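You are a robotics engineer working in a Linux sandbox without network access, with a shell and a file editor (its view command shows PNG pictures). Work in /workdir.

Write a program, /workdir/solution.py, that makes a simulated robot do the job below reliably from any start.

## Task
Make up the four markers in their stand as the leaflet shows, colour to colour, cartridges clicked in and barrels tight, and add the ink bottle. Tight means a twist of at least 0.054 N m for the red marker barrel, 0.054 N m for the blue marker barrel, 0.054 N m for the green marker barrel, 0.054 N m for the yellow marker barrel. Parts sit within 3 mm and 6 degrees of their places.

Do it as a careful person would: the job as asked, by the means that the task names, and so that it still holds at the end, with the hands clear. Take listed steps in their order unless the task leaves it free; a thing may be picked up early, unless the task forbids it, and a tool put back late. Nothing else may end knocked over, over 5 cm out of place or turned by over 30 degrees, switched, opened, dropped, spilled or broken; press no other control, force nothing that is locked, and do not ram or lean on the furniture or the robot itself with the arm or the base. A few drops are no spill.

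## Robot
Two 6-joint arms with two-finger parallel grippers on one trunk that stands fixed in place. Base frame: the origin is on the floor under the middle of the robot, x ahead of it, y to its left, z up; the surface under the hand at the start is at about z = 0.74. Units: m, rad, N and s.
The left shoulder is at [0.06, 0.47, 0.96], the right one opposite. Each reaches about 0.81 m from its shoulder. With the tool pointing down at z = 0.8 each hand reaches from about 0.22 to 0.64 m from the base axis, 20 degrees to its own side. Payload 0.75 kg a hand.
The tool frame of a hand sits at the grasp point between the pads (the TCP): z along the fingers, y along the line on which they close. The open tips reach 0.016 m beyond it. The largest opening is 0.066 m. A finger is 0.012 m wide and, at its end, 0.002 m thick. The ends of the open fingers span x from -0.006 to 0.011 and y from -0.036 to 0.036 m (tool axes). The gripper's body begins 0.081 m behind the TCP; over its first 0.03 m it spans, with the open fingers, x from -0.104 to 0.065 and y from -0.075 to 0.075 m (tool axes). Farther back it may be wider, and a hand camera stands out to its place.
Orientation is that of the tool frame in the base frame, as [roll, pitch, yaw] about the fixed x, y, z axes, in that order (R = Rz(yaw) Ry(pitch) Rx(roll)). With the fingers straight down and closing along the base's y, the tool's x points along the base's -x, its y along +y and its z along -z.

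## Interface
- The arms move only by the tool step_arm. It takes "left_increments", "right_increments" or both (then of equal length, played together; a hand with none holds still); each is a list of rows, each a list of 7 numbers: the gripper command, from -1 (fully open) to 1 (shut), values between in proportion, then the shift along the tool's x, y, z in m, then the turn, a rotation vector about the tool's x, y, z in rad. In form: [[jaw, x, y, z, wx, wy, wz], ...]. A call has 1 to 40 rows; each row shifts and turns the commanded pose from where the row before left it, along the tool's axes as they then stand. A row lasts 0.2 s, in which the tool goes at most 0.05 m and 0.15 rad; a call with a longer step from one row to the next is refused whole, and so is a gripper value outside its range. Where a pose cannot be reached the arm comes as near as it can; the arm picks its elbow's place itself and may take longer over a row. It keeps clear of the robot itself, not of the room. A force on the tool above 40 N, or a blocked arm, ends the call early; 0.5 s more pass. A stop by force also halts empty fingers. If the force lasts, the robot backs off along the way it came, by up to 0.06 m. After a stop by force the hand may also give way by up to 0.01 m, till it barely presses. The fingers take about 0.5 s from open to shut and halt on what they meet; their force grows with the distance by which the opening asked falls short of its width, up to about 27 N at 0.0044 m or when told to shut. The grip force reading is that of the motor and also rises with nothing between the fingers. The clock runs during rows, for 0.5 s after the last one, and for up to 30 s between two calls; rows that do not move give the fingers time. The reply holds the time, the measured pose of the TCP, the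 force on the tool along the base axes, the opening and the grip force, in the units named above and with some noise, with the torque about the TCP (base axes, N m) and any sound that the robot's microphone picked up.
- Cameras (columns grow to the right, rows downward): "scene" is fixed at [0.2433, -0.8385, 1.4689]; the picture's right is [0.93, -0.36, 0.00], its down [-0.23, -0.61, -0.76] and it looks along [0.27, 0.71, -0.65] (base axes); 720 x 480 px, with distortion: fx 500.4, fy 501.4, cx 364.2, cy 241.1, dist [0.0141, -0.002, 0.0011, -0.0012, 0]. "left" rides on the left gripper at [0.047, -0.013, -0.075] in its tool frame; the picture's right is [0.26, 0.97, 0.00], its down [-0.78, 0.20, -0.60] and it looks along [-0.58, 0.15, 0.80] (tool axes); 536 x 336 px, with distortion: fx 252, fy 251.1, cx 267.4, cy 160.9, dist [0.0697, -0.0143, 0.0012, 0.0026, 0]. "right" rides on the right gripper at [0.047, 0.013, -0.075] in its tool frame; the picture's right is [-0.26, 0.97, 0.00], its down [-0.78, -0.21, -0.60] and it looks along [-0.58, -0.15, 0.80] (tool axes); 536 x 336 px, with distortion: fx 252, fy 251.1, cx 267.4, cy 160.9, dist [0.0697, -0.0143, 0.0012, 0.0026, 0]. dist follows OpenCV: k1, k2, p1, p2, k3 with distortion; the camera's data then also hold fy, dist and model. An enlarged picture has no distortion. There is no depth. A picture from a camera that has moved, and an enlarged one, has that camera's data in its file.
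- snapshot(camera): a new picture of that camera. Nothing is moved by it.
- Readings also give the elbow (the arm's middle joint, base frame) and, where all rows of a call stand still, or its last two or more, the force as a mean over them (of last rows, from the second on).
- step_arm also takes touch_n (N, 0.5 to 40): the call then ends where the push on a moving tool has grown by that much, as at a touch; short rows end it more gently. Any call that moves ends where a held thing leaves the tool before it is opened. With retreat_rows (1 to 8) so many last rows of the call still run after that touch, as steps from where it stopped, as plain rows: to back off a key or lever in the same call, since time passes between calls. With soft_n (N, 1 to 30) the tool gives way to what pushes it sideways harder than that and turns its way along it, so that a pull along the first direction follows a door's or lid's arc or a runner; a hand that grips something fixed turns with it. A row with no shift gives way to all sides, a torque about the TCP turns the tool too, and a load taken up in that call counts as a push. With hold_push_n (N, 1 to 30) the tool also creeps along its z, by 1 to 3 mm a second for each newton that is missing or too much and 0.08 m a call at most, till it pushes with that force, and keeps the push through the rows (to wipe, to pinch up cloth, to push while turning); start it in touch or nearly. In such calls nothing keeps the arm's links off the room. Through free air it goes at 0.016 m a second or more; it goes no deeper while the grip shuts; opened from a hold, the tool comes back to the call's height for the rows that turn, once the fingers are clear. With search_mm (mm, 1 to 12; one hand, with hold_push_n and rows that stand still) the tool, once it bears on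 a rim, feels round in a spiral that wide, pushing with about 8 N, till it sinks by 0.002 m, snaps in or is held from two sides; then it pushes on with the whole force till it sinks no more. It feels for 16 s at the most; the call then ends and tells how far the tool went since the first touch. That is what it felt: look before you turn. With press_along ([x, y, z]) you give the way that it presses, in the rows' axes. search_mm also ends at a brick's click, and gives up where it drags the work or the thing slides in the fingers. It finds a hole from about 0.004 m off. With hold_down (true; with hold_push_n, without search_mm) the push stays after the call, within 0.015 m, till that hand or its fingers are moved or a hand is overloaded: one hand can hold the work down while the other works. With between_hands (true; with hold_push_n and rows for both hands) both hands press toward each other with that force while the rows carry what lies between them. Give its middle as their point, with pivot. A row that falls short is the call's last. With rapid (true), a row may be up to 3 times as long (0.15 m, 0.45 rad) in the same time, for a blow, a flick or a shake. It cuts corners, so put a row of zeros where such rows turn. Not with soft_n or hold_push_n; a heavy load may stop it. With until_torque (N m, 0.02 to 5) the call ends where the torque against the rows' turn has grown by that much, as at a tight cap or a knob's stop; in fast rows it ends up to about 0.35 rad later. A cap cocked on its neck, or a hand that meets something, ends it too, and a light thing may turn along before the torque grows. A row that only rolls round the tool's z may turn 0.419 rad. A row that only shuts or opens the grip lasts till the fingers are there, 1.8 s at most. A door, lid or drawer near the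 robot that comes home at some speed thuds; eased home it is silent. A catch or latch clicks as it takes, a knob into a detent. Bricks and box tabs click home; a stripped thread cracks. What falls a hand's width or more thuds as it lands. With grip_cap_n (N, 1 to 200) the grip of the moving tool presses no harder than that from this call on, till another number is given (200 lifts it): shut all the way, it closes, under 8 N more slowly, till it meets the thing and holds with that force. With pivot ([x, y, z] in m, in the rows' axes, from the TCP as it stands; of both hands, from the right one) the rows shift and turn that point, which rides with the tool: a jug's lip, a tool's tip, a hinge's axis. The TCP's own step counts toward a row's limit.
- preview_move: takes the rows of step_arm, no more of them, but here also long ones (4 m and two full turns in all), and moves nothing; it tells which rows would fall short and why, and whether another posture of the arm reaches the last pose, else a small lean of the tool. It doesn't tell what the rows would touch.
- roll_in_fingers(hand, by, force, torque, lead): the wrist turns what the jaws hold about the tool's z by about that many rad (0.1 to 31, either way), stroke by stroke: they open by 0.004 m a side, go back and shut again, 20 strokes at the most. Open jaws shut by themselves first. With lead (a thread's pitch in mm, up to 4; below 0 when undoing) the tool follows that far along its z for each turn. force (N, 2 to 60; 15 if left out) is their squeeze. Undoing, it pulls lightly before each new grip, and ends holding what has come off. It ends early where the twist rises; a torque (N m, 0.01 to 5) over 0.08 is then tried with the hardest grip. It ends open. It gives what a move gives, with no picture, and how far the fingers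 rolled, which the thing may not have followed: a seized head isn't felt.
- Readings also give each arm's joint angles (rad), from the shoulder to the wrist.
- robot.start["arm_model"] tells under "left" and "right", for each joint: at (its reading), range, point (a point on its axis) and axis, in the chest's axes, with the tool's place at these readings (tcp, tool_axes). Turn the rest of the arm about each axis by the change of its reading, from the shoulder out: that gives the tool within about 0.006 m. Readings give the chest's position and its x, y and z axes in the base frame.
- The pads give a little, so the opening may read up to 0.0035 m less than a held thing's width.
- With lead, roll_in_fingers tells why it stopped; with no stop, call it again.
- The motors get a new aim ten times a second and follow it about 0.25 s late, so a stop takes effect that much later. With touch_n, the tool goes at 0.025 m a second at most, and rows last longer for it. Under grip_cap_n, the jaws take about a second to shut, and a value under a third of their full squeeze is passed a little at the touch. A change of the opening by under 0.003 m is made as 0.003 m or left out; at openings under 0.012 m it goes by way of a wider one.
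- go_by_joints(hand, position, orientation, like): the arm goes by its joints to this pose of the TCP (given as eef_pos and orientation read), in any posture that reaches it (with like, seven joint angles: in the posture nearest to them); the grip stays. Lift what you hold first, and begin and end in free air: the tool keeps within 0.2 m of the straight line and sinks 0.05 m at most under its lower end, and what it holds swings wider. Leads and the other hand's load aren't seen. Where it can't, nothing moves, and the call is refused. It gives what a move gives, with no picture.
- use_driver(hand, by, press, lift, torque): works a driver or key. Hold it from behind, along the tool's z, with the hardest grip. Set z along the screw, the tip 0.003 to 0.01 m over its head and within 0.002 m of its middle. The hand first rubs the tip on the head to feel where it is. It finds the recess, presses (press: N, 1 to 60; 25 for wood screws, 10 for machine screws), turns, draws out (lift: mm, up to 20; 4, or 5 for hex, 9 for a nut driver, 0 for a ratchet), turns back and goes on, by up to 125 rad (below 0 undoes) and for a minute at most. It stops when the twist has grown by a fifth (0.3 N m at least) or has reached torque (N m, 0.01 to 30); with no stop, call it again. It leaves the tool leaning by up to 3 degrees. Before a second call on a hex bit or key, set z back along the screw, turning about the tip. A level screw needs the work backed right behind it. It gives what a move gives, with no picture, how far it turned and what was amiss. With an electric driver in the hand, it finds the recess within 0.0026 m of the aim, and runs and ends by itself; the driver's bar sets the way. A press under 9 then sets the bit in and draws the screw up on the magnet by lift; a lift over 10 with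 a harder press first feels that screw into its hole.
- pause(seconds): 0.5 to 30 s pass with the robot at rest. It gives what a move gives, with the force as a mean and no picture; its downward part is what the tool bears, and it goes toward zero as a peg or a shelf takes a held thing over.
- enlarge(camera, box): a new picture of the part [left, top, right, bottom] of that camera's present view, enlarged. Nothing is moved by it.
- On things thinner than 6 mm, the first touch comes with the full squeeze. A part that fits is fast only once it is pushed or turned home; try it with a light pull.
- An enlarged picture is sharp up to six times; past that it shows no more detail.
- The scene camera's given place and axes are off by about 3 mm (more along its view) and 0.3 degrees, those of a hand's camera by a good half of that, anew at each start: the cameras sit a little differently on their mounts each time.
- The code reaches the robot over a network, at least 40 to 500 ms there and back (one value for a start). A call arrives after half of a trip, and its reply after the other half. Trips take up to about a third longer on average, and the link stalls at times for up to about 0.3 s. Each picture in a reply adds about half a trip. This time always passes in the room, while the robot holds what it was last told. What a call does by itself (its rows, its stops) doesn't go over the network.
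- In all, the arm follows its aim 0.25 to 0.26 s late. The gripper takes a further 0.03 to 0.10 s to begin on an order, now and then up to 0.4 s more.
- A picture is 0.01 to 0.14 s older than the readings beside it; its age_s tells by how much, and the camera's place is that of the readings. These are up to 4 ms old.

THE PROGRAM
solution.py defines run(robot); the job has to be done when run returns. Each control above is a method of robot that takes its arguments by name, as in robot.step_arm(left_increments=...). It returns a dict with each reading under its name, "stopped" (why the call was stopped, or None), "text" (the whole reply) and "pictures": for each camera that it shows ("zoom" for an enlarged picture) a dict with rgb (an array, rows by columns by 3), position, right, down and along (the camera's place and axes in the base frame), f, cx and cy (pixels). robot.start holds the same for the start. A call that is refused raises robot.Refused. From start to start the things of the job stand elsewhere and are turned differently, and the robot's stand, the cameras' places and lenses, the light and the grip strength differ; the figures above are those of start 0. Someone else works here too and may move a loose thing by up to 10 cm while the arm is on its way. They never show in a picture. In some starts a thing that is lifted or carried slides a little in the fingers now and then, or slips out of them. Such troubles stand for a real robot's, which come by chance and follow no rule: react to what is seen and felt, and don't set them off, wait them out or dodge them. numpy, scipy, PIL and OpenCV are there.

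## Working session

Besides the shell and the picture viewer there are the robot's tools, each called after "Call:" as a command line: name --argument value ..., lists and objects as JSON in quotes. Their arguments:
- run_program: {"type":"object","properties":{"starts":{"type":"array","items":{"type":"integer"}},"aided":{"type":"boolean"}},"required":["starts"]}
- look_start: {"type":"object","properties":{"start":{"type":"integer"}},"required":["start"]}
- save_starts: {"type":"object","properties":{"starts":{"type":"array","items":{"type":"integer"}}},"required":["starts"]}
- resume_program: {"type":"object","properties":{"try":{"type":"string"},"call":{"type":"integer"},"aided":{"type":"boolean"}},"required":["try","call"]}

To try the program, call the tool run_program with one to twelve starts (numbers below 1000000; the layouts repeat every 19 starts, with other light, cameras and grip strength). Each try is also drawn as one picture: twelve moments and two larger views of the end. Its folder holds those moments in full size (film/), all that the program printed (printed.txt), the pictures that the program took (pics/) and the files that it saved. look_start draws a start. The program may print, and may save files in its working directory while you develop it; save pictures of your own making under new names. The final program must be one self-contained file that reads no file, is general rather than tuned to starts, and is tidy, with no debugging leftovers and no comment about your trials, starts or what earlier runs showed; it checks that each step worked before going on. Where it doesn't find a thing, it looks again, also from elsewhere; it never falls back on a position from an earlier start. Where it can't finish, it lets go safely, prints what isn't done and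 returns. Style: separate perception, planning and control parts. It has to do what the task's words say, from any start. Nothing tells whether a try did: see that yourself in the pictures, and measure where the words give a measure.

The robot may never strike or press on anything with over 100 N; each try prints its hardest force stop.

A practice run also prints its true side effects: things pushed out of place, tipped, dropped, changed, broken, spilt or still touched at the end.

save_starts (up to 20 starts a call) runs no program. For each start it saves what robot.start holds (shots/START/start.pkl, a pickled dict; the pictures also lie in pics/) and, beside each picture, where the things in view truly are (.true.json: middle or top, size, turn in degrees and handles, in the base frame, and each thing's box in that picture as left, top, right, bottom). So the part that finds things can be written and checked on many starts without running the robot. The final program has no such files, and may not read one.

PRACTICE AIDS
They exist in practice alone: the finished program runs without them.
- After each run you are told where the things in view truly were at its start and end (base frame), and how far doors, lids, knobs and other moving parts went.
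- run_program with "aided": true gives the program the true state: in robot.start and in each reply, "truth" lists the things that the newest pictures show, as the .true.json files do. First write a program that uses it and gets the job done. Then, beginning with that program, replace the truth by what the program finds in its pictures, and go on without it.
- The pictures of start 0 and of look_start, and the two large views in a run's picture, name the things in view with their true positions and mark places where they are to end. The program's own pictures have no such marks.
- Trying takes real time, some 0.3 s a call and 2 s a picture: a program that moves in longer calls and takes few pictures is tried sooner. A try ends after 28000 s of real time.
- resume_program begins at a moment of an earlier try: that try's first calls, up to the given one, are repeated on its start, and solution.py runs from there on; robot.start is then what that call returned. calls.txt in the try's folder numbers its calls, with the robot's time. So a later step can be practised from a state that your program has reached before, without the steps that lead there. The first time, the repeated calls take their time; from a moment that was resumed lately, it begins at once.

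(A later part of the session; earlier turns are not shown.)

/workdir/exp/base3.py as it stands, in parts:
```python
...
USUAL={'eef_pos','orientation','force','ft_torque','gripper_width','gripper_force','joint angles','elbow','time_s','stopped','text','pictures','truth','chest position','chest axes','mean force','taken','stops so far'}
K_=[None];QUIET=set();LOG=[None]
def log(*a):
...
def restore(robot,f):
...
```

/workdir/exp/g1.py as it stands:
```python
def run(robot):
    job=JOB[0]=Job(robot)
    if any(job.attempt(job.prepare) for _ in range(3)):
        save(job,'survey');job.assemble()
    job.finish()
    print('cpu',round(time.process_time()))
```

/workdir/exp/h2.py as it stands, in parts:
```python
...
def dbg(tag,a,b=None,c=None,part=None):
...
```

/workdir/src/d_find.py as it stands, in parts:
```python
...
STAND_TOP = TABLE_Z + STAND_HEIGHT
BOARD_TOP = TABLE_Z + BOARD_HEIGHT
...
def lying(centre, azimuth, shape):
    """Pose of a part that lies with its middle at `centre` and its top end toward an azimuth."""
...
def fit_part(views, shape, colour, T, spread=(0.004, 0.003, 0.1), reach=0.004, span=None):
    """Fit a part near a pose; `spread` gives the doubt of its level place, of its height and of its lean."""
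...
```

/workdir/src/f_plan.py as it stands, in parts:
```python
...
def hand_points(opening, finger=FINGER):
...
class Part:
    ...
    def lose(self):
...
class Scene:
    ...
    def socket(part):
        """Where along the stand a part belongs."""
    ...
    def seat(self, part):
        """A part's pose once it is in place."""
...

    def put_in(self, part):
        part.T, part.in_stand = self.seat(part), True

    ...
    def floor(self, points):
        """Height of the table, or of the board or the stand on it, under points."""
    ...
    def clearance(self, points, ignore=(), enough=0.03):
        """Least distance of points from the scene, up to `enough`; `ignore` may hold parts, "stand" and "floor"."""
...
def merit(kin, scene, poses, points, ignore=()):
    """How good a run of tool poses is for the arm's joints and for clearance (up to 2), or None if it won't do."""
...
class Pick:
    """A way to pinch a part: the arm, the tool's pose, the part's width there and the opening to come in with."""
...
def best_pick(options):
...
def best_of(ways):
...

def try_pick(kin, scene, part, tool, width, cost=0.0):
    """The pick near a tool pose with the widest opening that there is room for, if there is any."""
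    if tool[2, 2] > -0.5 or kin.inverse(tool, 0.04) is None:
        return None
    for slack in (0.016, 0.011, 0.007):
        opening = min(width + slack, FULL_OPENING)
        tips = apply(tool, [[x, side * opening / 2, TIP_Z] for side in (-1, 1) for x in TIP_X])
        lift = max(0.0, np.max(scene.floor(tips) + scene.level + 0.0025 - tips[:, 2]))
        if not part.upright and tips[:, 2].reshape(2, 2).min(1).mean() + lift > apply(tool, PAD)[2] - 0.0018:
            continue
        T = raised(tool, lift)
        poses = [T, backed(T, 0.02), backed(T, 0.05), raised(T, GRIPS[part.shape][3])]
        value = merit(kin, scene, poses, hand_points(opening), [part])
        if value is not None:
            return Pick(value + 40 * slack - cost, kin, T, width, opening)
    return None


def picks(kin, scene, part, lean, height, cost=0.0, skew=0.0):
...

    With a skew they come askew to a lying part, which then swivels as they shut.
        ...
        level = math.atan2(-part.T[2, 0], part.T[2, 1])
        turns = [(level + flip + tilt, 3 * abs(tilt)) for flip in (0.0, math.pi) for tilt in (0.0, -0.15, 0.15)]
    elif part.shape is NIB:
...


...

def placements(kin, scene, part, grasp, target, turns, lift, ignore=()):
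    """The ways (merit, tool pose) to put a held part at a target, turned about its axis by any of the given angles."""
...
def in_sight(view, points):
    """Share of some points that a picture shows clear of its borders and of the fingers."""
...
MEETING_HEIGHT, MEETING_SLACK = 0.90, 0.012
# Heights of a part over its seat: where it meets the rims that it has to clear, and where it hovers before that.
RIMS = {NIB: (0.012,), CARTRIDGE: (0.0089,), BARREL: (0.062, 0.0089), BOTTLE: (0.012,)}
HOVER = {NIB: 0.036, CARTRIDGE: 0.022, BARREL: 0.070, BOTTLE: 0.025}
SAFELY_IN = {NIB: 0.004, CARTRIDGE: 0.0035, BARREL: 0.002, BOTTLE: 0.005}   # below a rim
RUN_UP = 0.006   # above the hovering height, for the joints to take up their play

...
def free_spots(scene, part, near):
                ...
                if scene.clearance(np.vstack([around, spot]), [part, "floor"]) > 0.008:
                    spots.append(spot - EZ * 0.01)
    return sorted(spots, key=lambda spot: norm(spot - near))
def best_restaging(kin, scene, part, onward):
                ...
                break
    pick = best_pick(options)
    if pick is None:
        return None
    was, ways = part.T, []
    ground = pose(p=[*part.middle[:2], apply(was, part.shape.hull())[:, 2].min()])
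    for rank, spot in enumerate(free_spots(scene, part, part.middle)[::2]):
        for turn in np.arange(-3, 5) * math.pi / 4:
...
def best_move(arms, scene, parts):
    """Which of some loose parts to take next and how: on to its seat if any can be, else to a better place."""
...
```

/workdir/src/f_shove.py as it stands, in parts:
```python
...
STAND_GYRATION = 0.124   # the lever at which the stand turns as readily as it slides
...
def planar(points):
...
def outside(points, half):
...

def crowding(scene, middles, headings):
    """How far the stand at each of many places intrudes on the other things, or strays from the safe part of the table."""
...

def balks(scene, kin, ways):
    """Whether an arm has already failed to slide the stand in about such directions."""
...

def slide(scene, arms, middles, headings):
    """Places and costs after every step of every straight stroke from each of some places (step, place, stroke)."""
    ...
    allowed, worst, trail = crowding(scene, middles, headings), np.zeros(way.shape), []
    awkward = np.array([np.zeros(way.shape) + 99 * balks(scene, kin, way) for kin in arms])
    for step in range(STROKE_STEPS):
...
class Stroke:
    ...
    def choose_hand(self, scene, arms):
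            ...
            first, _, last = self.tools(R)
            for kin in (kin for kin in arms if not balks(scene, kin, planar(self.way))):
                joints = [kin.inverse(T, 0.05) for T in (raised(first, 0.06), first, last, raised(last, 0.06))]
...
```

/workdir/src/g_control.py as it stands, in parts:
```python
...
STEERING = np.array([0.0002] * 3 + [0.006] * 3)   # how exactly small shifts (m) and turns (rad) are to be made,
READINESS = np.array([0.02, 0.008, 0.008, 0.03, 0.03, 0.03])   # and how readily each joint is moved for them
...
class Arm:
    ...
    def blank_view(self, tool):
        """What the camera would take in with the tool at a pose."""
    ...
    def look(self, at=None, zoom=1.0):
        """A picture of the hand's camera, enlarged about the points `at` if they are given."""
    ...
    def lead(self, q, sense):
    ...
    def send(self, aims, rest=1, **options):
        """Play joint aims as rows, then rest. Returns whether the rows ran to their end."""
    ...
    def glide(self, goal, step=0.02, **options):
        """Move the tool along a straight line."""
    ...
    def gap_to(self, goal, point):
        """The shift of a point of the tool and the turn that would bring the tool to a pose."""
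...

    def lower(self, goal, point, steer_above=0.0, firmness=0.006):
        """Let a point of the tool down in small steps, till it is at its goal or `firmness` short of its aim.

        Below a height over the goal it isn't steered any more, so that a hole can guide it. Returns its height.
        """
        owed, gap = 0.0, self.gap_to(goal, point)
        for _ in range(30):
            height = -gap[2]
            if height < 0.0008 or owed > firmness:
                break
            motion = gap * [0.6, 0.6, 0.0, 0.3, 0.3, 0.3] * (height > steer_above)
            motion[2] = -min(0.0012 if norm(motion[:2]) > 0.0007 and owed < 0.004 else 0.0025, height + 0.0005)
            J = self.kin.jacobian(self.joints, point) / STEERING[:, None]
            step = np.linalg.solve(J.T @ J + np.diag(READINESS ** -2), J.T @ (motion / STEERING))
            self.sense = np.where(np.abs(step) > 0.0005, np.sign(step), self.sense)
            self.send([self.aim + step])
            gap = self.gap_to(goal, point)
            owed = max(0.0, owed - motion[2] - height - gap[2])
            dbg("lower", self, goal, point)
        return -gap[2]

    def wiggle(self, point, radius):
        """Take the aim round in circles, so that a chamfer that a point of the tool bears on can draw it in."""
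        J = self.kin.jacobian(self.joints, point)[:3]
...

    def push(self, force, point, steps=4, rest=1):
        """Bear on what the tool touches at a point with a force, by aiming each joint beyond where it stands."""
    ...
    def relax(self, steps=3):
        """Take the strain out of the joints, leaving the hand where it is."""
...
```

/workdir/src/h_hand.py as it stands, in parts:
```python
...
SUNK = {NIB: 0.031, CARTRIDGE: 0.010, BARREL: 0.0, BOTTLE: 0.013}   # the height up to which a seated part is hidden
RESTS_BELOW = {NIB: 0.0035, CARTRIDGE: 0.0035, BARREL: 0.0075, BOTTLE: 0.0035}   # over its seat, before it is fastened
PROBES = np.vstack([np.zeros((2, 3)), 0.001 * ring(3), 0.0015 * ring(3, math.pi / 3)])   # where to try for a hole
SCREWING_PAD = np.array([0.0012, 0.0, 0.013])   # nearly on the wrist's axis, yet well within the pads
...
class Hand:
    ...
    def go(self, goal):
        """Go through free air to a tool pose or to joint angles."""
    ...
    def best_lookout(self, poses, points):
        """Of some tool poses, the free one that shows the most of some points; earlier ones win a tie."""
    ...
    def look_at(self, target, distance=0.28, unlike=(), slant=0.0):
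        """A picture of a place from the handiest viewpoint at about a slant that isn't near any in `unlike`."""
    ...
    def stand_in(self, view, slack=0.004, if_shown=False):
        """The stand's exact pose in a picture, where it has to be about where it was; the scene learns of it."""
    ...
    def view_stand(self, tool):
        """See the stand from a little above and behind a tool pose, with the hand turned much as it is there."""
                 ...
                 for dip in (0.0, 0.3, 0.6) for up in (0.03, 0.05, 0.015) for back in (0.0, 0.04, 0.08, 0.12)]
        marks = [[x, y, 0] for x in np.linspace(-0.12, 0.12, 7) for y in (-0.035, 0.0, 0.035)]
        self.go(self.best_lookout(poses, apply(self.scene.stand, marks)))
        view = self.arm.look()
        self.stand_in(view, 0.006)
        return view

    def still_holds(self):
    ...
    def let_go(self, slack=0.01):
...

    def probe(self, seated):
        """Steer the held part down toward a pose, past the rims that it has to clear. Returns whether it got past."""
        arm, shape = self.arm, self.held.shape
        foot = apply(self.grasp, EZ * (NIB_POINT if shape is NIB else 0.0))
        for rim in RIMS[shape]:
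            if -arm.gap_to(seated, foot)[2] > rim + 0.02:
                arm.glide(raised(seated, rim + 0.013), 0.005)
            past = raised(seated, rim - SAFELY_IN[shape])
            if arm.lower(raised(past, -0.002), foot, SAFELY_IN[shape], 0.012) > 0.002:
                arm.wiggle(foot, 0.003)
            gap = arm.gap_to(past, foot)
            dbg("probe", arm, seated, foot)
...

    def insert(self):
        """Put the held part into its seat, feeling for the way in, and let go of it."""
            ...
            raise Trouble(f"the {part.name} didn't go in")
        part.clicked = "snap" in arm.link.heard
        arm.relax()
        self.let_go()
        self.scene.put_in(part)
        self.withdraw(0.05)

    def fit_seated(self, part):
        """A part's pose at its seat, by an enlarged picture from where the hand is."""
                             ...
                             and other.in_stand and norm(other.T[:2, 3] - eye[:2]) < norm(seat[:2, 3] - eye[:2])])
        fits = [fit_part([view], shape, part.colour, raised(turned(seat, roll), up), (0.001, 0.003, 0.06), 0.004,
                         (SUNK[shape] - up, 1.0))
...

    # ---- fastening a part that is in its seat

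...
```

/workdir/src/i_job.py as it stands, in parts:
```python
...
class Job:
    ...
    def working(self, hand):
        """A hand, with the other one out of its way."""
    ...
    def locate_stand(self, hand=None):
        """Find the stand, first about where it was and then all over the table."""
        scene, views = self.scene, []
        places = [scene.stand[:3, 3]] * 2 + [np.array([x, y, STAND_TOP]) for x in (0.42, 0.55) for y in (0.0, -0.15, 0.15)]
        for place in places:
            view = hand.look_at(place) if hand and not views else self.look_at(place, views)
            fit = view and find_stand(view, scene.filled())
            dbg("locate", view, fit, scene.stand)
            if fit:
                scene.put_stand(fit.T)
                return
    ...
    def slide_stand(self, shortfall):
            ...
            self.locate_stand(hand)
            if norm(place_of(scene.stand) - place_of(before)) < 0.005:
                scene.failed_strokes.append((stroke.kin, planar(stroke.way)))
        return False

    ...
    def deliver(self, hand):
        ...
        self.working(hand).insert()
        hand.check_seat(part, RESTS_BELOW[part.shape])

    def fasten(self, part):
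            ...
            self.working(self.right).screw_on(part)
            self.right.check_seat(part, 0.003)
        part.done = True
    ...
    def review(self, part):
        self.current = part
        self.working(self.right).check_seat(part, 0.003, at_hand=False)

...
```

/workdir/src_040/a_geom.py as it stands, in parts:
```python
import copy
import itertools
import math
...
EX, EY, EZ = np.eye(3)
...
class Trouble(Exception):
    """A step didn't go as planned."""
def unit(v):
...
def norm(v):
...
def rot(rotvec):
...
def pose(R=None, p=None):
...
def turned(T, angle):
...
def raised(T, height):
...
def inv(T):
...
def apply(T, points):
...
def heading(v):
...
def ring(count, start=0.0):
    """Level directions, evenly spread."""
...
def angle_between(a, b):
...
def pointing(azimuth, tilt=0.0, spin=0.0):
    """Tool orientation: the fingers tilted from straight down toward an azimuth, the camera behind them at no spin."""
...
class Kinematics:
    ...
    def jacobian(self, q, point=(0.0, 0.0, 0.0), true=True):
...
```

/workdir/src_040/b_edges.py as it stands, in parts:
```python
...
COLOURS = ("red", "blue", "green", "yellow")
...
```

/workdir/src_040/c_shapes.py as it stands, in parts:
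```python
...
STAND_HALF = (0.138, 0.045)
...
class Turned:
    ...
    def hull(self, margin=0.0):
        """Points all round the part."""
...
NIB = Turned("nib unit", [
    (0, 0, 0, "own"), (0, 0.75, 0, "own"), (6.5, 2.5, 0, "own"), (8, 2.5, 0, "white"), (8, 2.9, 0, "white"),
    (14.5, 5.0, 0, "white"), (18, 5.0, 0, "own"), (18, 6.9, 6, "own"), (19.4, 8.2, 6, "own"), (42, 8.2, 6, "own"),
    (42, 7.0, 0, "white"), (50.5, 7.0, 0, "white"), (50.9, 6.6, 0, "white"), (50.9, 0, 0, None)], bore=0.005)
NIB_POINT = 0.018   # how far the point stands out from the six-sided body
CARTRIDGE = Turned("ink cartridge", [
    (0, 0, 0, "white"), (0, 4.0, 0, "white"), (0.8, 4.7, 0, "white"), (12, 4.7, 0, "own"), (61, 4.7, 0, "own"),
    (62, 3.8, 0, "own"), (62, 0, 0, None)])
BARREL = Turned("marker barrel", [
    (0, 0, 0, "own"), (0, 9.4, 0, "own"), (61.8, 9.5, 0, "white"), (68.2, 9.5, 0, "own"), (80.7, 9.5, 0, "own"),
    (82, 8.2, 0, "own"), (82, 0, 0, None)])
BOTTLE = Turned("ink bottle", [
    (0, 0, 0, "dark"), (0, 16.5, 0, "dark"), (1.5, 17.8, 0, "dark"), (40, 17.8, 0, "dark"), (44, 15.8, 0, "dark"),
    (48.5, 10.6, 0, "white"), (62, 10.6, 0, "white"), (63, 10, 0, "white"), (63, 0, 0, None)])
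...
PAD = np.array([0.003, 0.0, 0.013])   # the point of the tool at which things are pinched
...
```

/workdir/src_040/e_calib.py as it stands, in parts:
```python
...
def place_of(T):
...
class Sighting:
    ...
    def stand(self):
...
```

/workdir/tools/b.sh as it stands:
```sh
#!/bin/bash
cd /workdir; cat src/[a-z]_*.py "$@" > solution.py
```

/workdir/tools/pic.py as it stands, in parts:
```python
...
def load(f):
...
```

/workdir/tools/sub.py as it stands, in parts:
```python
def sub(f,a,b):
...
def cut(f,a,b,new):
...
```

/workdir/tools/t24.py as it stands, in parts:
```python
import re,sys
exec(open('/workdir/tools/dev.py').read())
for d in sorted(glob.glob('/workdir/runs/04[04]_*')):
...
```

```bash
cd /workdir; cp -r src src_044; cat > /tmp/e1.py <<'E'
exec(open('/workdir/tools/sub.py').read())
G,H,P,S,J='src/g_control.py','src/h_hand.py','src/f_plan.py','src/f_shove.py','src/i_job.py'
cut(G,'    def lower(self','    def push(self','''    def lower(self, goal, point, steer_above=0.0, firmness=0.006):
        """Let a point of the tool down in small steps, till it is at its goal or `firmness` short of its aim.

        Below a height over the goal it isn't steered any more, so that a hole can guide it. Returns whether it arrived.
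        """
        owed, gap = 0.0, self.gap_to(goal, point)
        play = np.eye(6)[1] * max(0.0, (self.joints + self.lead(self.joints, 1.0) - self.aim)[1] - 0.004)
        for _ in range(30):
            height = -gap[2]
            if height < 0.0008 or owed > firmness:
                break
            motion = gap * [0.6, 0.6, 0.0, 0.3, 0.3, 0.3] * (height > steer_above)
            motion[2] = -min(0.0012 if norm(motion[:2]) > 0.0007 and owed < 0.004 else 0.0025, height + 0.0005)
            J = self.kin.jacobian(self.joints, point) / STEERING[:, None]
            step, play = np.linalg.solve(J.T @ J + np.diag(READINESS ** -2), J.T @ (motion / STEERING)) + play, 0.0
            self.sense = np.where(np.abs(step) > 0.0005, np.sign(step), self.sense)
            self.send([self.aim + step])
            gap = self.gap_to(goal, point)
            owed = max(0.0, owed - motion[2] - height - gap[2])
            dbg("lower", self, goal, point)
        return -gap[2] < 0.0008

''')
sub(P,'''# Heights of a part over its seat: where it meets the rims that it has to clear, and where it hovers before that.
RIMS = {NIB: (0.012,), CARTRIDGE: (0.0089,), BARREL: (0.062, 0.0089), BOTTLE: (0.012,)}
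HOVER = {NIB: 0.036, CARTRIDGE: 0.022, BARREL: 0.070, BOTTLE: 0.025}
SAFELY_IN = {NIB: 0.004, CARTRIDGE: 0.0035, BARREL: 0.002, BOTTLE: 0.005}   # below a rim
''','''# Heights of a part over its seat: where it hovers, where it meets the rim that it has to clear, where it is past it.
HOVER = {NIB: 0.036, CARTRIDGE: 0.022, BARREL: 0.072, BOTTLE: 0.025}
RIM = {NIB: 0.012, CARTRIDGE: 0.009, BARREL: 0.062, BOTTLE: 0.012}
PAST_RIM = {NIB: 0.003, CARTRIDGE: 0.0023, BARREL: 0.054, BOTTLE: 0.0027}
''')
cut(H,'    def probe(self','    def insert(self','''    def probe(self, seated):
        """Steer the held part down toward a pose. Returns whether it got past the rim that it has to clear."""
        arm, shape = self.arm, self.held.shape
        foot = apply(self.grasp, EZ * (NIB_POINT if shape is NIB else 0.0))
        if -arm.gap_to(seated, foot)[2] > RIM[shape] + 0.02:
            arm.glide(raised(seated, RIM[shape] + 0.013), 0.005)
        past = arm.lower(raised(seated, PAST_RIM[shape]), foot, RIM[shape] - PAST_RIM[shape] - 0.002, 0.012)
        dbg("probe", arm, seated, foot)
        return "snap" in arm.link.heard or (past and norm(arm.gap_to(seated, foot)[:2]) < 0.006)

''')
sub(H,'''        part.clicked = "snap" in arm.link.heard
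        arm.relax()
        self.let_go()
        self.scene.put_in(part)
''','''        if part.shape is BARREL:   # on to the nib's neck, from where turning takes it on; lifting would raise the nib too
            arm.glide(raised(seated, 0.022), 0.005)
            arm.lower(raised(seated, 0.005), self.grasp[:3, 3], 0.002, 0.009)
            dbg("neck", arm, seated, self.grasp[:3, 3])
        part.clicked = "snap" in arm.link.heard
        arm.relax()
        self.let_go()
        self.scene.put_in(part)
''')
sub(H,'''        self.go(self.best_lookout(poses, apply(self.scene.stand, marks)))
        view = self.arm.look()
        self.stand_in(view, 0.006)
        return view
''','''        best = self.best_lookout(poses, marks)
        if in_sight(self.arm.blank_view(best), marks) > 0.15:
            self.go(best)
            view = self.arm.look()
        else:
            view = self.look_at(self.scene.stand[:3, 3], 0.24)
        if view is None:
            raise Trouble("no free place to look from")
        self.stand_in(view, 0.006)
        return view
''')
sub(H,'''        marks = [[x, y, 0] for x in np.linspace(-0.12, 0.12, 7) for y in (-0.035, 0.0, 0.035)]
''','''        marks = apply(self.scene.stand, [[x, y, 0] for x in np.linspace(-0.12, 0.12, 7) for y in (-0.035, 0.0, 0.035)])
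''')
cut(H,'        fits = [fit_part([view], shape, part.colour, raised(turned(seat','    # ---- fastening','''        guesses = [raised(turned(seat, roll), up) for up in (0.0, 0.005, 0.011)
                   for roll in np.radians([0, 30] if shape is NIB else [0])]
        guesses += [seat @ pose(rot(0.16 * way), EZ * 0.003) for way in ring(4) if shape is BOTTLE]
        fits = [fit_part([view], shape, part.colour, T, (0.0015, 0.003, 0.1), 0.004, (SUNK[shape] - T[2, 3] + seat[2, 3], 1.0))
                for T in guesses]
        fit = max(fits, key=lambda fit: fit.support - 0.1 * fit.rms)
        dbg("seat", view, fit, seat, part)
        return fit

    def check_seat(self, part, leeway, at_hand=True):
        """See, from more places if need be, that a part is in its seat. If it isn't, the scene learns so."""
        scene, views, sightings = self.scene, [], []
        for attempt in range(3 if at_hand else 4):
            if at_hand and attempt == 0:
                views.append(self.view_stand(raised(self.arm.tool, -0.02)))
            else:
                view = self.look_at(apply(scene.stand, [scene.socket(part) / 2, 0.0, 0.03]), 0.24, views, 0.9)
                if view is None:
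                    break
                self.stand_in(view, 0.006)
                views.append(view)
            fit = self.fit_seated(part)
            if fit.support > 0.45 and fit.count >= 15:
                sightings.append((fit.support * fit.count, fit.T, scene.misplacement(part, fit.T)))
                if fit.count >= 45 and np.all(sightings[-1][2] < leeway):
                    return
        if not sightings:
            part.lose()
            raise Trouble(f"the {part.name} doesn't show in its seat")
        _, seen, misplacement = best_of(sightings)
        if np.any(misplacement > leeway):
            part.done = False
            if np.any(misplacement > PUT_IN[part.shape]):
                part.T, part.in_stand = seen, False
            raise Trouble(f"the {part.name} isn't down in its seat")

''')
sub(H,'''RESTS_BELOW = {NIB: 0.0035, CARTRIDGE: 0.0035, BARREL: 0.0075, BOTTLE: 0.0035}   # over its seat, before it is fastened
''','''# How far over its seat, beside it and aslant a part may appear: once it is fitted, and when it has only been put in.
FITTED = (0.003, 0.0035, 0.08)
PUT_IN = {NIB: FITTED, CARTRIDGE: (0.004, 0.006, 0.15), BARREL: (0.014, 0.008, 0.2), BOTTLE: FITTED}
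''')
sub(P,'''    def put_in(self, part):
''','''    def misplacement(self, part, T):
        """How far a part at a pose is over its seat, beside it and aslant."""
        middle = EZ * part.shape.length / 2
        offset = apply(inv(self.seat(part)) @ T, middle) - middle
        return np.array([offset[2], norm(offset[:2]), angle_between(T[:3, 2], EZ)])

    def put_in(self, part):
''')
sub(J,'hand.check_seat(part, RESTS_BELOW[part.shape])','hand.check_seat(part, PUT_IN[part.shape])')
sub(J,'self.right.check_seat(part, 0.003)','self.right.check_seat(part, FITTED)')
sub(J,'check_seat(part, 0.003, at_hand=False)','check_seat(part, FITTED, at_hand=False)')
# bans on strokes are local
cut(S,'def balks(','def slide(','''def balks(scene, kin, tips, ways):
    """Whether an arm has already failed to slide the stand from about such places in about such directions."""
    return sum(((ways * np.conj(way)).real > 0.9) & (np.abs(tips - tip) < 0.1)
               for other, tip, way in scene.failed_strokes if other is kin) > 0


''')
sub(S,'99 * balks(scene, kin, way)','99 * balks(scene, kin, tip, way)')
sub(S,'balks(scene, kin, planar(self.way))','balks(scene, kin, planar(self.stations[0]), planar(self.way))')
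sub(J,'''            if norm(place_of(scene.stand) - place_of(before)) < 0.005:
                scene.failed_strokes.append((stroke.kin, planar(stroke.way)))
''','''            if travel(before, scene.stand) < 0.3 * travel(before, stroke.stand):
                scene.failed_strokes.append((stroke.kin, planar(stroke.stations[0]), planar(stroke.way)))
''')
sub(S,'''def crowding(''','''def travel(before, after):
    """How far the stand's parts go between two poses, on the whole."""
    change = place_of(inv(before) @ after)
    return math.hypot(norm(change[:2]), STAND_GYRATION * change[2])


def crowding(''')
E
python /tmp/e1.py; grep -n "def place_of" -A6 src/*.py; grep -n "RIMS\|SAFELY\|RESTS_BELOW\|wiggle" src/*.py; sed -n '/^def resting_poses/,/^def fit_part/p' src/d_find.py
```

```text
src/e_calib.py:12:def place_of(T):
src/e_calib.py-13-    return np.array([T[0, 3], T[1, 3], heading(T[:3, 0])])
src/e_calib.py-14-
src/e_calib.py-15-
src/e_calib.py-16-class Sighting:
src/e_calib.py-17-    """The stand as one hand saw it: its pose in the tool frame, and how far to trust that."""
src/e_calib.py-18-
def resting_poses(shape, view, pixel, floor):
    """The ways a part may stand or lie so that its coloured middle shows at a pixel."""
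    middle = 0.6 * shape.length if shape in (NIB, CARTRIDGE) else 0.45 * shape.length
    for level in (TABLE_Z, BOARD_TOP, STAND_TOP):
        foot, centre = view.on_plane(pixel, level + middle) - EZ * middle, view.on_plane(pixel, level + shape.radius)
        if level in floor(foot + 0.015 * ring(4)) and (level == BOARD_TOP or shape in (BARREL, BOTTLE)):
            yield pose(p=foot)
        if level in floor(centre + 0.015 * ring(4)) and shape is not COLLAR:
            for azimuth in np.arange(24) * math.pi / 12:
                yield lying(centre - flat(azimuth) * (middle - shape.length / 2), azimuth, shape)


def seen_span(shape, T):
    """The heights of a loose part that show: a standing cartridge has its foot in a collar."""
    return (COLLAR.length + 0.002 if shape is CARTRIDGE and T[2, 2] > 0.8 else -1.0), 1.0


def fit_part(views, shape, colour, T, spread=(0.004, 0.003, 0.1), reach=0.004, span=None):
```

```bash
cd /workdir; cat > /tmp/e2.py <<'E'
exec(open('/workdir/tools/sub.py').read())
G,H,P,S,J='src/g_control.py','src/h_hand.py','src/f_plan.py','src/f_shove.py','src/i_job.py'
sub('src/d_find.py','(level == BOARD_TOP or shape in (BARREL, BOTTLE))','(level < STAND_TOP or shape in (BARREL, BOTTLE)) and shape is not NIB')
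sub(P,'''        value = merit(kin, scene, poses, hand_points(opening), [part])
        if value is not None:
            return Pick(''','''        value = merit(kin, scene, poses, hand_points(opening), [part, "stand"] if on_top else [part])
        if value is not None:
            return Pick(''')
sub(P,'''    for slack in (0.016, 0.011, 0.007):
''','''    on_top = not part.upright and scene.floor(part.middle) == STAND_TOP
    for slack in (0.016, 0.011, 0.007):
''')
E
python /tmp/e2.py; grep -n "resting_poses" -A4 src/d_find.py | head -8; cat > tools/t25.py <<'E'
# planner coverage for dropped parts
import sys,time
exec(open('/workdir/tools/dev.py').read())
rng=np.random.default_rng(int(sys.argv[1]));N=int(sys.argv[2])
fails=[]
for it in range(N):
    st=rng.choice([0,1,2,4,7,10,11,12])
    f=sorted(glob.glob(f'/workdir/runs/044_start{st}/state_*nib_unit.pkl'))[0]
    job=restore(_R,f);sc=job.scene
    shape=[NIB,NIB,CARTRIDGE,CARTRIDGE,BARREL,BOTTLE][rng.integers(6)];col=None if shape is BOTTLE else rng.choice(list(COLOURS))
    part=sc.parts[shape,col]
    for p in sc.parts.values():
        order=[NIB,CARTRIDGE,BARREL,BOTTLE]
        if order.index(p.shape)<order.index(shape): sc.put_in(p)
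    was=part.T;part.T=None;part.in_stand=False;sc.level=rng.uniform(-.002,.002)
    where=rng.choice(['board','mid','stand','edge'])
    for _ in range(3000):
        az=rng.uniform(0,6.28);b=sc.boards[1 if shape in (NIB,CARTRIDGE) else -1]
        if where=='board': c=apply(b,[rng.uniform(-.2,.2),rng.uniform(-.17,.17),0])
        elif where=='mid': c=np.array([rng.uniform(.3,.55),rng.uniform(-.2,.2),0])
        elif where=='stand': c=apply(sc.stand,[rng.uniform(-.17,.17),rng.uniform(-.07,.07),0])
        else:
            k=rng.integers(4);o=shape.radius+rng.uniform(.001,.004);t=rng.uniform(-.12,.12)
            c=apply(b,[[.16+o,t,0],[-.16-o,t,0],[t,.13+o,0],[t,-.13-o,0]][k]);az=heading(b[:3,0])+(k<2)*np.pi/2+rng.integers(2)*np.pi
        c[2]=sc.floor(c)+shape.radius+sc.level
        T=lying(c,az,shape);pts=apply(T,shape.hull())
        if np.ptp(sc.floor(pts))==0 and c[0]>sc.front+.012 and c[0]<.62 and sc.clearance(pts,['floor']+['stand']*(sc.floor(c)==STAND_TOP))>0.0005: break
    else: continue
    part.T=T;t0=time.time()
    p,pick=best_move(job.arms,sc,[part])
    res='NONE' if pick is None else 'restage' if pick.leave is not None else 'ok'
    if pick is None or time.time()-t0>12: print(it,st,part.name,where,c.round(3),round(az,2),'floor',sc.floor(c),res,round(time.time()-t0,1),flush=True)
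    fails.append(res)
    if pick is None: save_=open(f'/tmp/fail_{sys.argv[1]}_{it}.pkl','wb');pickle.dump((f,shape.kind,col,T,sc.level),save_)
print({r:fails.count(r) for r in set(fails)})
E
(timeout 550 python tools/t25.py 1 70 > /tmp/a1.txt 2>&1 &  timeout 550 python tools/t25.py 2 70 > /tmp/a2.txt 2>&1; wait); cat /tmp/a1.txt /tmp/a2.txt
```

```text
100:def resting_poses(shape, view, pixel, floor):
101-    """The ways a part may stand or lie so that its coloured middle shows at a pixel."""
102-    middle = 0.6 * shape.length if shape in (NIB, CARTRIDGE) else 0.45 * shape.length
103-    for level in (TABLE_Z, BOARD_TOP, STAND_TOP):
104-        foot, centre = view.on_plane(pixel, level + middle) - EZ * middle, view.on_plane(pixel, level + shape.radius)
--
162:                          for T in resting_poses(shape, view, pixel, floor) if allowed(T[:3, 3])),
163-                         key=lambda guess: -guess[0])
Traceback (most recent call last):
  File "/workdir/tools/t25.py", line 27, in <module>
    if np.ptp(sc.floor(pts))==0 and c[0]>sc.front+.012 and c[0]<.62 and sc.clearance(pts,['floor']+['stand']*(sc.floor(c)==STAND_TOP))>0.0005: break
                                                                                                   ~~~~~~~~~^^~~~~~~~~~~~~~~~~~~~~~~~
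TypeError: can't multiply sequence by non-int of type 'numpy.bool'
Traceback (most recent call last):
  File "/workdir/tools/t25.py", line 27, in <module>
    if np.ptp(sc.floor(pts))==0 and c[0]>sc.front+.012 and c[0]<.62 and sc.clearance(pts,['floor']+['stand']*(sc.floor(c)==STAND_TOP))>0.0005: break
                                                                                                   ~~~~~~~~~^^~~~~~~~~~~~~~~~~~~~~~~~
TypeError: can't multiply sequence by non-int of type 'numpy.bool'
```

```bash
cd /workdir; sed -i "s/\['stand'\]\*(sc.floor(c)==STAND_TOP)/['stand']*int(sc.floor(c)==STAND_TOP)/" tools/t25.py
(timeout 550 python tools/t25.py 1 70 > /tmp/a1.txt 2>&1 &  timeout 550 python tools/t25.py 2 70 > /tmp/a2.txt 2>&1; wait); cat /tmp/a1.txt /tmp/a2.txt
```

```text
0 4 yellow ink cartridge edge [0.617 0.296 0.743] 1.66 floor 0.74 NONE 0.2
2 0 blue marker barrel stand [ 0.581 -0.137  0.749] 1.01 floor 0.74 NONE 1.0
10 1 yellow ink cartridge edge [0.342 0.284 0.745] 1.58 floor 0.74 NONE 0.2
14 2 yellow ink cartridge edge [0.34  0.433 0.743] -0.03 floor 0.74 NONE 0.2
19 12 blue ink cartridge edge [0.616 0.12  0.745] 4.67 floor 0.74 NONE 0.1
26 4 red ink cartridge edge [0.295 0.15  0.746] 1.66 floor 0.74 NONE 0.2
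27 11 blue ink cartridge edge [0.358 0.115 0.743] 3.12 floor 0.74 NONE 0.2
40 0 blue ink cartridge edge [0.414 0.07  0.745] 3.15 floor 0.74 NONE 0.2
43 12 blue ink cartridge stand [ 0.299 -0.218  0.746] 1.66 floor 0.74 NONE 2.5
51 7 red ink cartridge edge [0.336 0.22  0.746] 4.8 floor 0.74 NONE 0.2
{'NONE': 10, 'ok': 41, 'restage': 19}
2 7 green ink cartridge edge [0.568 0.023 0.746] 3.23 floor 0.74 NONE 0.1
4 11 blue ink cartridge edge [0.286 0.253 0.744] 4.69 floor 0.74 NONE 0.2
8 12 red ink cartridge stand [ 0.35  -0.099  0.747] 0.26 floor 0.74 NONE 0.6
15 12 red ink cartridge edge [0.448 0.292 0.746] 3.1 floor 0.74 NONE 0.2
22 0 red ink cartridge mid [0.465 0.018 0.746] 3.03 floor 0.74 NONE 1.7
26 0 blue nib unit edge [0.52  0.067 0.747] 3.15 floor 0.74 NONE 0.2
31 0 blue ink cartridge edge [0.339 0.232 0.745] 4.72 floor 0.74 NONE 0.3
32 12 green ink cartridge mid [ 0.443 -0.198  0.746] 2.98 floor 0.74 NONE 2.5
33 7 yellow ink cartridge edge [0.586 0.024 0.743] 0.08 floor 0.74 NONE 0.1
51 7 red ink cartridge mid [ 0.404 -0.017  0.743] 3.99 floor 0.74 NONE 1.0
56 4 red ink cartridge edge [0.356 0.334 0.743] 0.09 floor 0.74 NONE 0.3
57 1 ink bottle stand [ 0.586 -0.042  0.758] 4.74 floor 0.74 NONE 0.4
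62 2 green nib unit board [0.223 0.429 0.748] 1.45 floor 0.74 NONE 2.3
64 2 blue ink cartridge stand [ 0.582 -0.158  0.744] 3.98 floor 0.74 NONE 0.6
{'NONE': 14, 'restage': 16, 'ok': 40}
```

```bash
cd /workdir; cat > /tmp/e3.py <<'E'
exec(open('/workdir/tools/sub.py').read())
G,H,P,S,J='src/g_control.py','src/h_hand.py','src/f_plan.py','src/f_shove.py','src/i_job.py'
sub(P,'def try_pick(kin, scene, part, tool, width, cost=0.0):','def try_pick(kin, scene, part, tool, width, cost=0.0, ignore=()):')
sub(P,'''    on_top = not part.upright and scene.floor(part.middle) == STAND_TOP
''','''    ignore = [part, *ignore] + (["stand"] if not part.upright and scene.floor(part.middle) == STAND_TOP else [])
''')
sub(P,'hand_points(opening), [part, "stand"] if on_top else [part])','hand_points(opening), ignore)')
sub(P,'for tilt in (0.0, -0.15, 0.15)]','for tilt in (0.0, -0.15, 0.15, -0.3, 0.3)]')
sub(P,'''def placements(''','''def wedging_picks(kin, scene, part):
    """The ways to pinch a part that lies along a board's edge: one finger comes down on its flank and rolls it off."""
    if part.upright:
        return []
    across, width, options = unit(np.cross(part.T[:3, 2], EZ)), 2 * part.shape.radius, []
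    for way, sign in itertools.product((across, -across), (1, -1)):
        if scene.floor(part.middle - way * (width / 2 + 0.012)) == BOARD_TOP > scene.floor(part.middle):
            pinch = apply(part.T, EZ * 0.6 * part.shape.length) + way * 0.0105
            tool = pose(pointing(heading(sign * part.T[:3, 2])), pinch) @ pose(p=-PAD)
            options.append(try_pick(kin, scene, part, tool, width, ignore=["floor"]))
    return [pick for pick in options if pick]


def placements(''')
sub(P,'''    pick = best_pick(options)
    if pick is None:
        return None
    was, ways''','''    pick = best_pick(options or wedging_picks(kin, scene, part))
    if pick is None:
        return None
    was, ways''')
sub(J,'''        scene, views = self.scene, []
        if part.last_seen is not None and scene.on_board''','''        scene, views = self.scene, []
        if part.last_seen is not None and norm((part.last_seen - scene.seat(part)[:3, 3])[:2]) < 0.03:
            scene.put_in(part)   # it may have dropped into its seat
            with contextlib.suppress(Trouble):
                self.working(self.right).check_seat(part, PUT_IN[part.shape], at_hand=False)
            if part.T is not None:
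                return
        if part.last_seen is not None and scene.on_board''')
sub('src/a_geom.py','import copy\n','import contextlib\nimport copy\n')
E
python /tmp/e3.py; cat > tools/t26.py <<'E'
exec(open('/workdir/tools/dev.py').read())
import time
for g in sorted(glob.glob('/tmp/fail_*.pkl')):
    f,kind,col,T,level=pickle.load(open(g,'rb'))
    job=restore(_R,f);sc=job.scene;shape={k.kind:k for k in(NIB,CARTRIDGE,BARREL,BOTTLE)}[kind];part=sc.parts[shape,col]
    for p in sc.parts.values():
        order=[NIB,CARTRIDGE,BARREL,BOTTLE]
        if order.index(p.shape)<order.index(shape): sc.put_in(p)
    part.T=T;part.in_stand=False;sc.level=level;t0=time.time()
    p,pick=best_move(job.arms,sc,[part])
    d=outside(planar(apply(inv(sc.stand),apply(T,shape.hull()))),STAND_HALF).min()
    print(g[10:-4],part.name,part.middle.round(3),'stand gap',round(d*1e3),'NONE' if pick is None else ('restage' if pick.leave is not None else 'ok',round(pick.opening*1e3)),round(time.time()-t0,1))
E
python tools/t26.py
```

```text
1_0 yellow ink cartridge [0.617 0.296 0.743] stand gap 360 NONE 0.3
1_10 yellow ink cartridge [0.342 0.284 0.745] stand gap 309 NONE 2.2
1_14 yellow ink cartridge [0.34  0.433 0.743] stand gap 286 ('restage', 25) 1.9
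1_19 blue ink cartridge [0.616 0.12  0.745] stand gap 106 NONE 0.2
1_2 blue marker barrel [ 0.581 -0.137  0.749] stand gap 9 ('restage', 32) 1.6
1_26 red ink cartridge [0.295 0.15  0.746] stand gap 68 NONE 2.0
1_27 blue ink cartridge [0.358 0.115 0.743] stand gap 83 ('restage', 25) 2.0
1_40 blue ink cartridge [0.414 0.07  0.745] stand gap 45 NONE 1.6
1_43 blue ink cartridge [ 0.299 -0.218  0.746] stand gap 11 NONE 2.7
1_51 red ink cartridge [0.336 0.22  0.746] stand gap 206 NONE 1.7
2_15 red ink cartridge [0.448 0.292 0.746] stand gap 318 NONE 2.0
2_2 green ink cartridge [0.568 0.023 0.746] stand gap 52 NONE 0.2
2_22 red ink cartridge [0.465 0.018 0.746] stand gap 25 NONE 2.0
2_26 blue nib unit [0.52  0.067 0.747] stand gap 92 NONE 0.3
2_31 blue ink cartridge [0.339 0.232 0.745] stand gap 143 ('restage', 25) 1.6
2_32 green ink cartridge [ 0.443 -0.198  0.746] stand gap 1 NONE 3.0
2_33 yellow ink cartridge [0.586 0.024 0.743] stand gap 65 NONE 0.2
2_4 blue ink cartridge [0.286 0.253 0.744] stand gap 232 ('restage', 25) 1.3
2_51 red ink cartridge [ 0.404 -0.017  0.743] stand gap 14 NONE 1.2
2_56 red ink cartridge [0.356 0.334 0.743] stand gap 261 ('restage', 25) 2.4
2_57 ink bottle [ 0.586 -0.042  0.758] stand gap 5 NONE 0.7
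2_62 green nib unit [0.223 0.429 0.748] stand gap 366 NONE 2.6
2_64 blue ink cartridge [ 0.582 -0.158  0.744] stand gap 11 NONE 0.6
2_8 red ink cartridge [ 0.35  -0.099  0.747] stand gap 6 NONE 0.7
```

```bash
cd /workdir; cat > /tmp/e4.py <<'E'
exec(open('/workdir/tools/sub.py').read())
G,H,P,S,J='src/g_control.py','src/h_hand.py','src/f_plan.py','src/f_shove.py','src/i_job.py'
sub(P,'spots.append(spot - EZ * 0.01)','spots.append(spot + EZ * (scene.level - 0.01))')
sub(P,'''    for way, sign in itertools.product((across, -across), (1, -1)):''','''    for way, sign, tilt in itertools.product((across, -across), (1, -1), (0.0, -0.3, 0.3, -0.6, 0.6)):''')
sub(P,'''pointing(heading(sign * part.T[:3, 2])), pinch)''','''pointing(heading(sign * part.T[:3, 2]), tilt), pinch)''')
sub(P,'''try_pick(kin, scene, part, tool, width, ignore=["floor"])''','''try_pick(kin, scene, part, tool, width, abs(tilt), ["floor"])''')
sub(P,'''    ground = pose(p=[*part.middle[:2], apply(was, part.shape.hull())[:, 2].min()])
''','''    ground = pose(p=part.middle - EZ * (part.shape.length / 2 if part.upright else part.shape.radius))
''')
E
python /tmp/e4.py; python tools/t26.py
```

```text
1_0 yellow ink cartridge [0.617 0.296 0.743] stand gap 360 ('restage', 25) 1.4
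1_10 yellow ink cartridge [0.342 0.284 0.745] stand gap 309 ('restage', 25) 1.5
1_14 yellow ink cartridge [0.34  0.433 0.743] stand gap 286 ('restage', 25) 1.3
1_19 blue ink cartridge [0.616 0.12  0.745] stand gap 106 NONE 0.2
1_2 blue marker barrel [ 0.581 -0.137  0.749] stand gap 9 ('restage', 32) 1.8
1_26 red ink cartridge [0.295 0.15  0.746] stand gap 68 ('restage', 25) 2.3
1_27 blue ink cartridge [0.358 0.115 0.743] stand gap 83 ('restage', 25) 1.3
1_40 blue ink cartridge [0.414 0.07  0.745] stand gap 45 ('restage', 25) 1.3
1_43 blue ink cartridge [ 0.299 -0.218  0.746] stand gap 11 ('restage', 25) 1.8
1_51 red ink cartridge [0.336 0.22  0.746] stand gap 206 ('restage', 25) 1.6
2_15 red ink cartridge [0.448 0.292 0.746] stand gap 318 ('restage', 25) 1.4
2_2 green ink cartridge [0.568 0.023 0.746] stand gap 52 NONE 0.2
2_22 red ink cartridge [0.465 0.018 0.746] stand gap 25 ('restage', 31) 2.0
2_26 blue nib unit [0.52  0.067 0.747] stand gap 92 ('restage', 32) 2.1
2_31 blue ink cartridge [0.339 0.232 0.745] stand gap 143 ('restage', 25) 1.7
2_32 green ink cartridge [ 0.443 -0.198  0.746] stand gap 1 ('restage', 20) 1.9
2_33 yellow ink cartridge [0.586 0.024 0.743] stand gap 65 NONE 0.2
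2_4 blue ink cartridge [0.286 0.253 0.744] stand gap 232 ('restage', 25) 1.3
2_51 red ink cartridge [ 0.404 -0.017  0.743] stand gap 14 NONE 1.2
2_56 red ink cartridge [0.356 0.334 0.743] stand gap 261 ('restage', 25) 1.5
2_57 ink bottle [ 0.586 -0.042  0.758] stand gap 5 NONE 0.7
2_62 green nib unit [0.223 0.429 0.748] stand gap 366 NONE 2.5
2_64 blue ink cartridge [ 0.582 -0.158  0.744] stand gap 11 NONE 0.6
2_8 red ink cartridge [ 0.35  -0.099  0.747] stand gap 6 NONE 0.7
```

```bash
cd /workdir; sed -i "s/^K_=\[None\];QUIET=set()/K_=[None];QUIET={'lower'}/" exp/base3.py; tools/b.sh exp/base3.py exp/g1.py; python tools/lint.py; python -c "import solution"
```

```text
undefined set()
unused ['true_pose', 'said', 'restore', 'persistent_id', 'persistent_load']
twice {'Link', 'run'}
```

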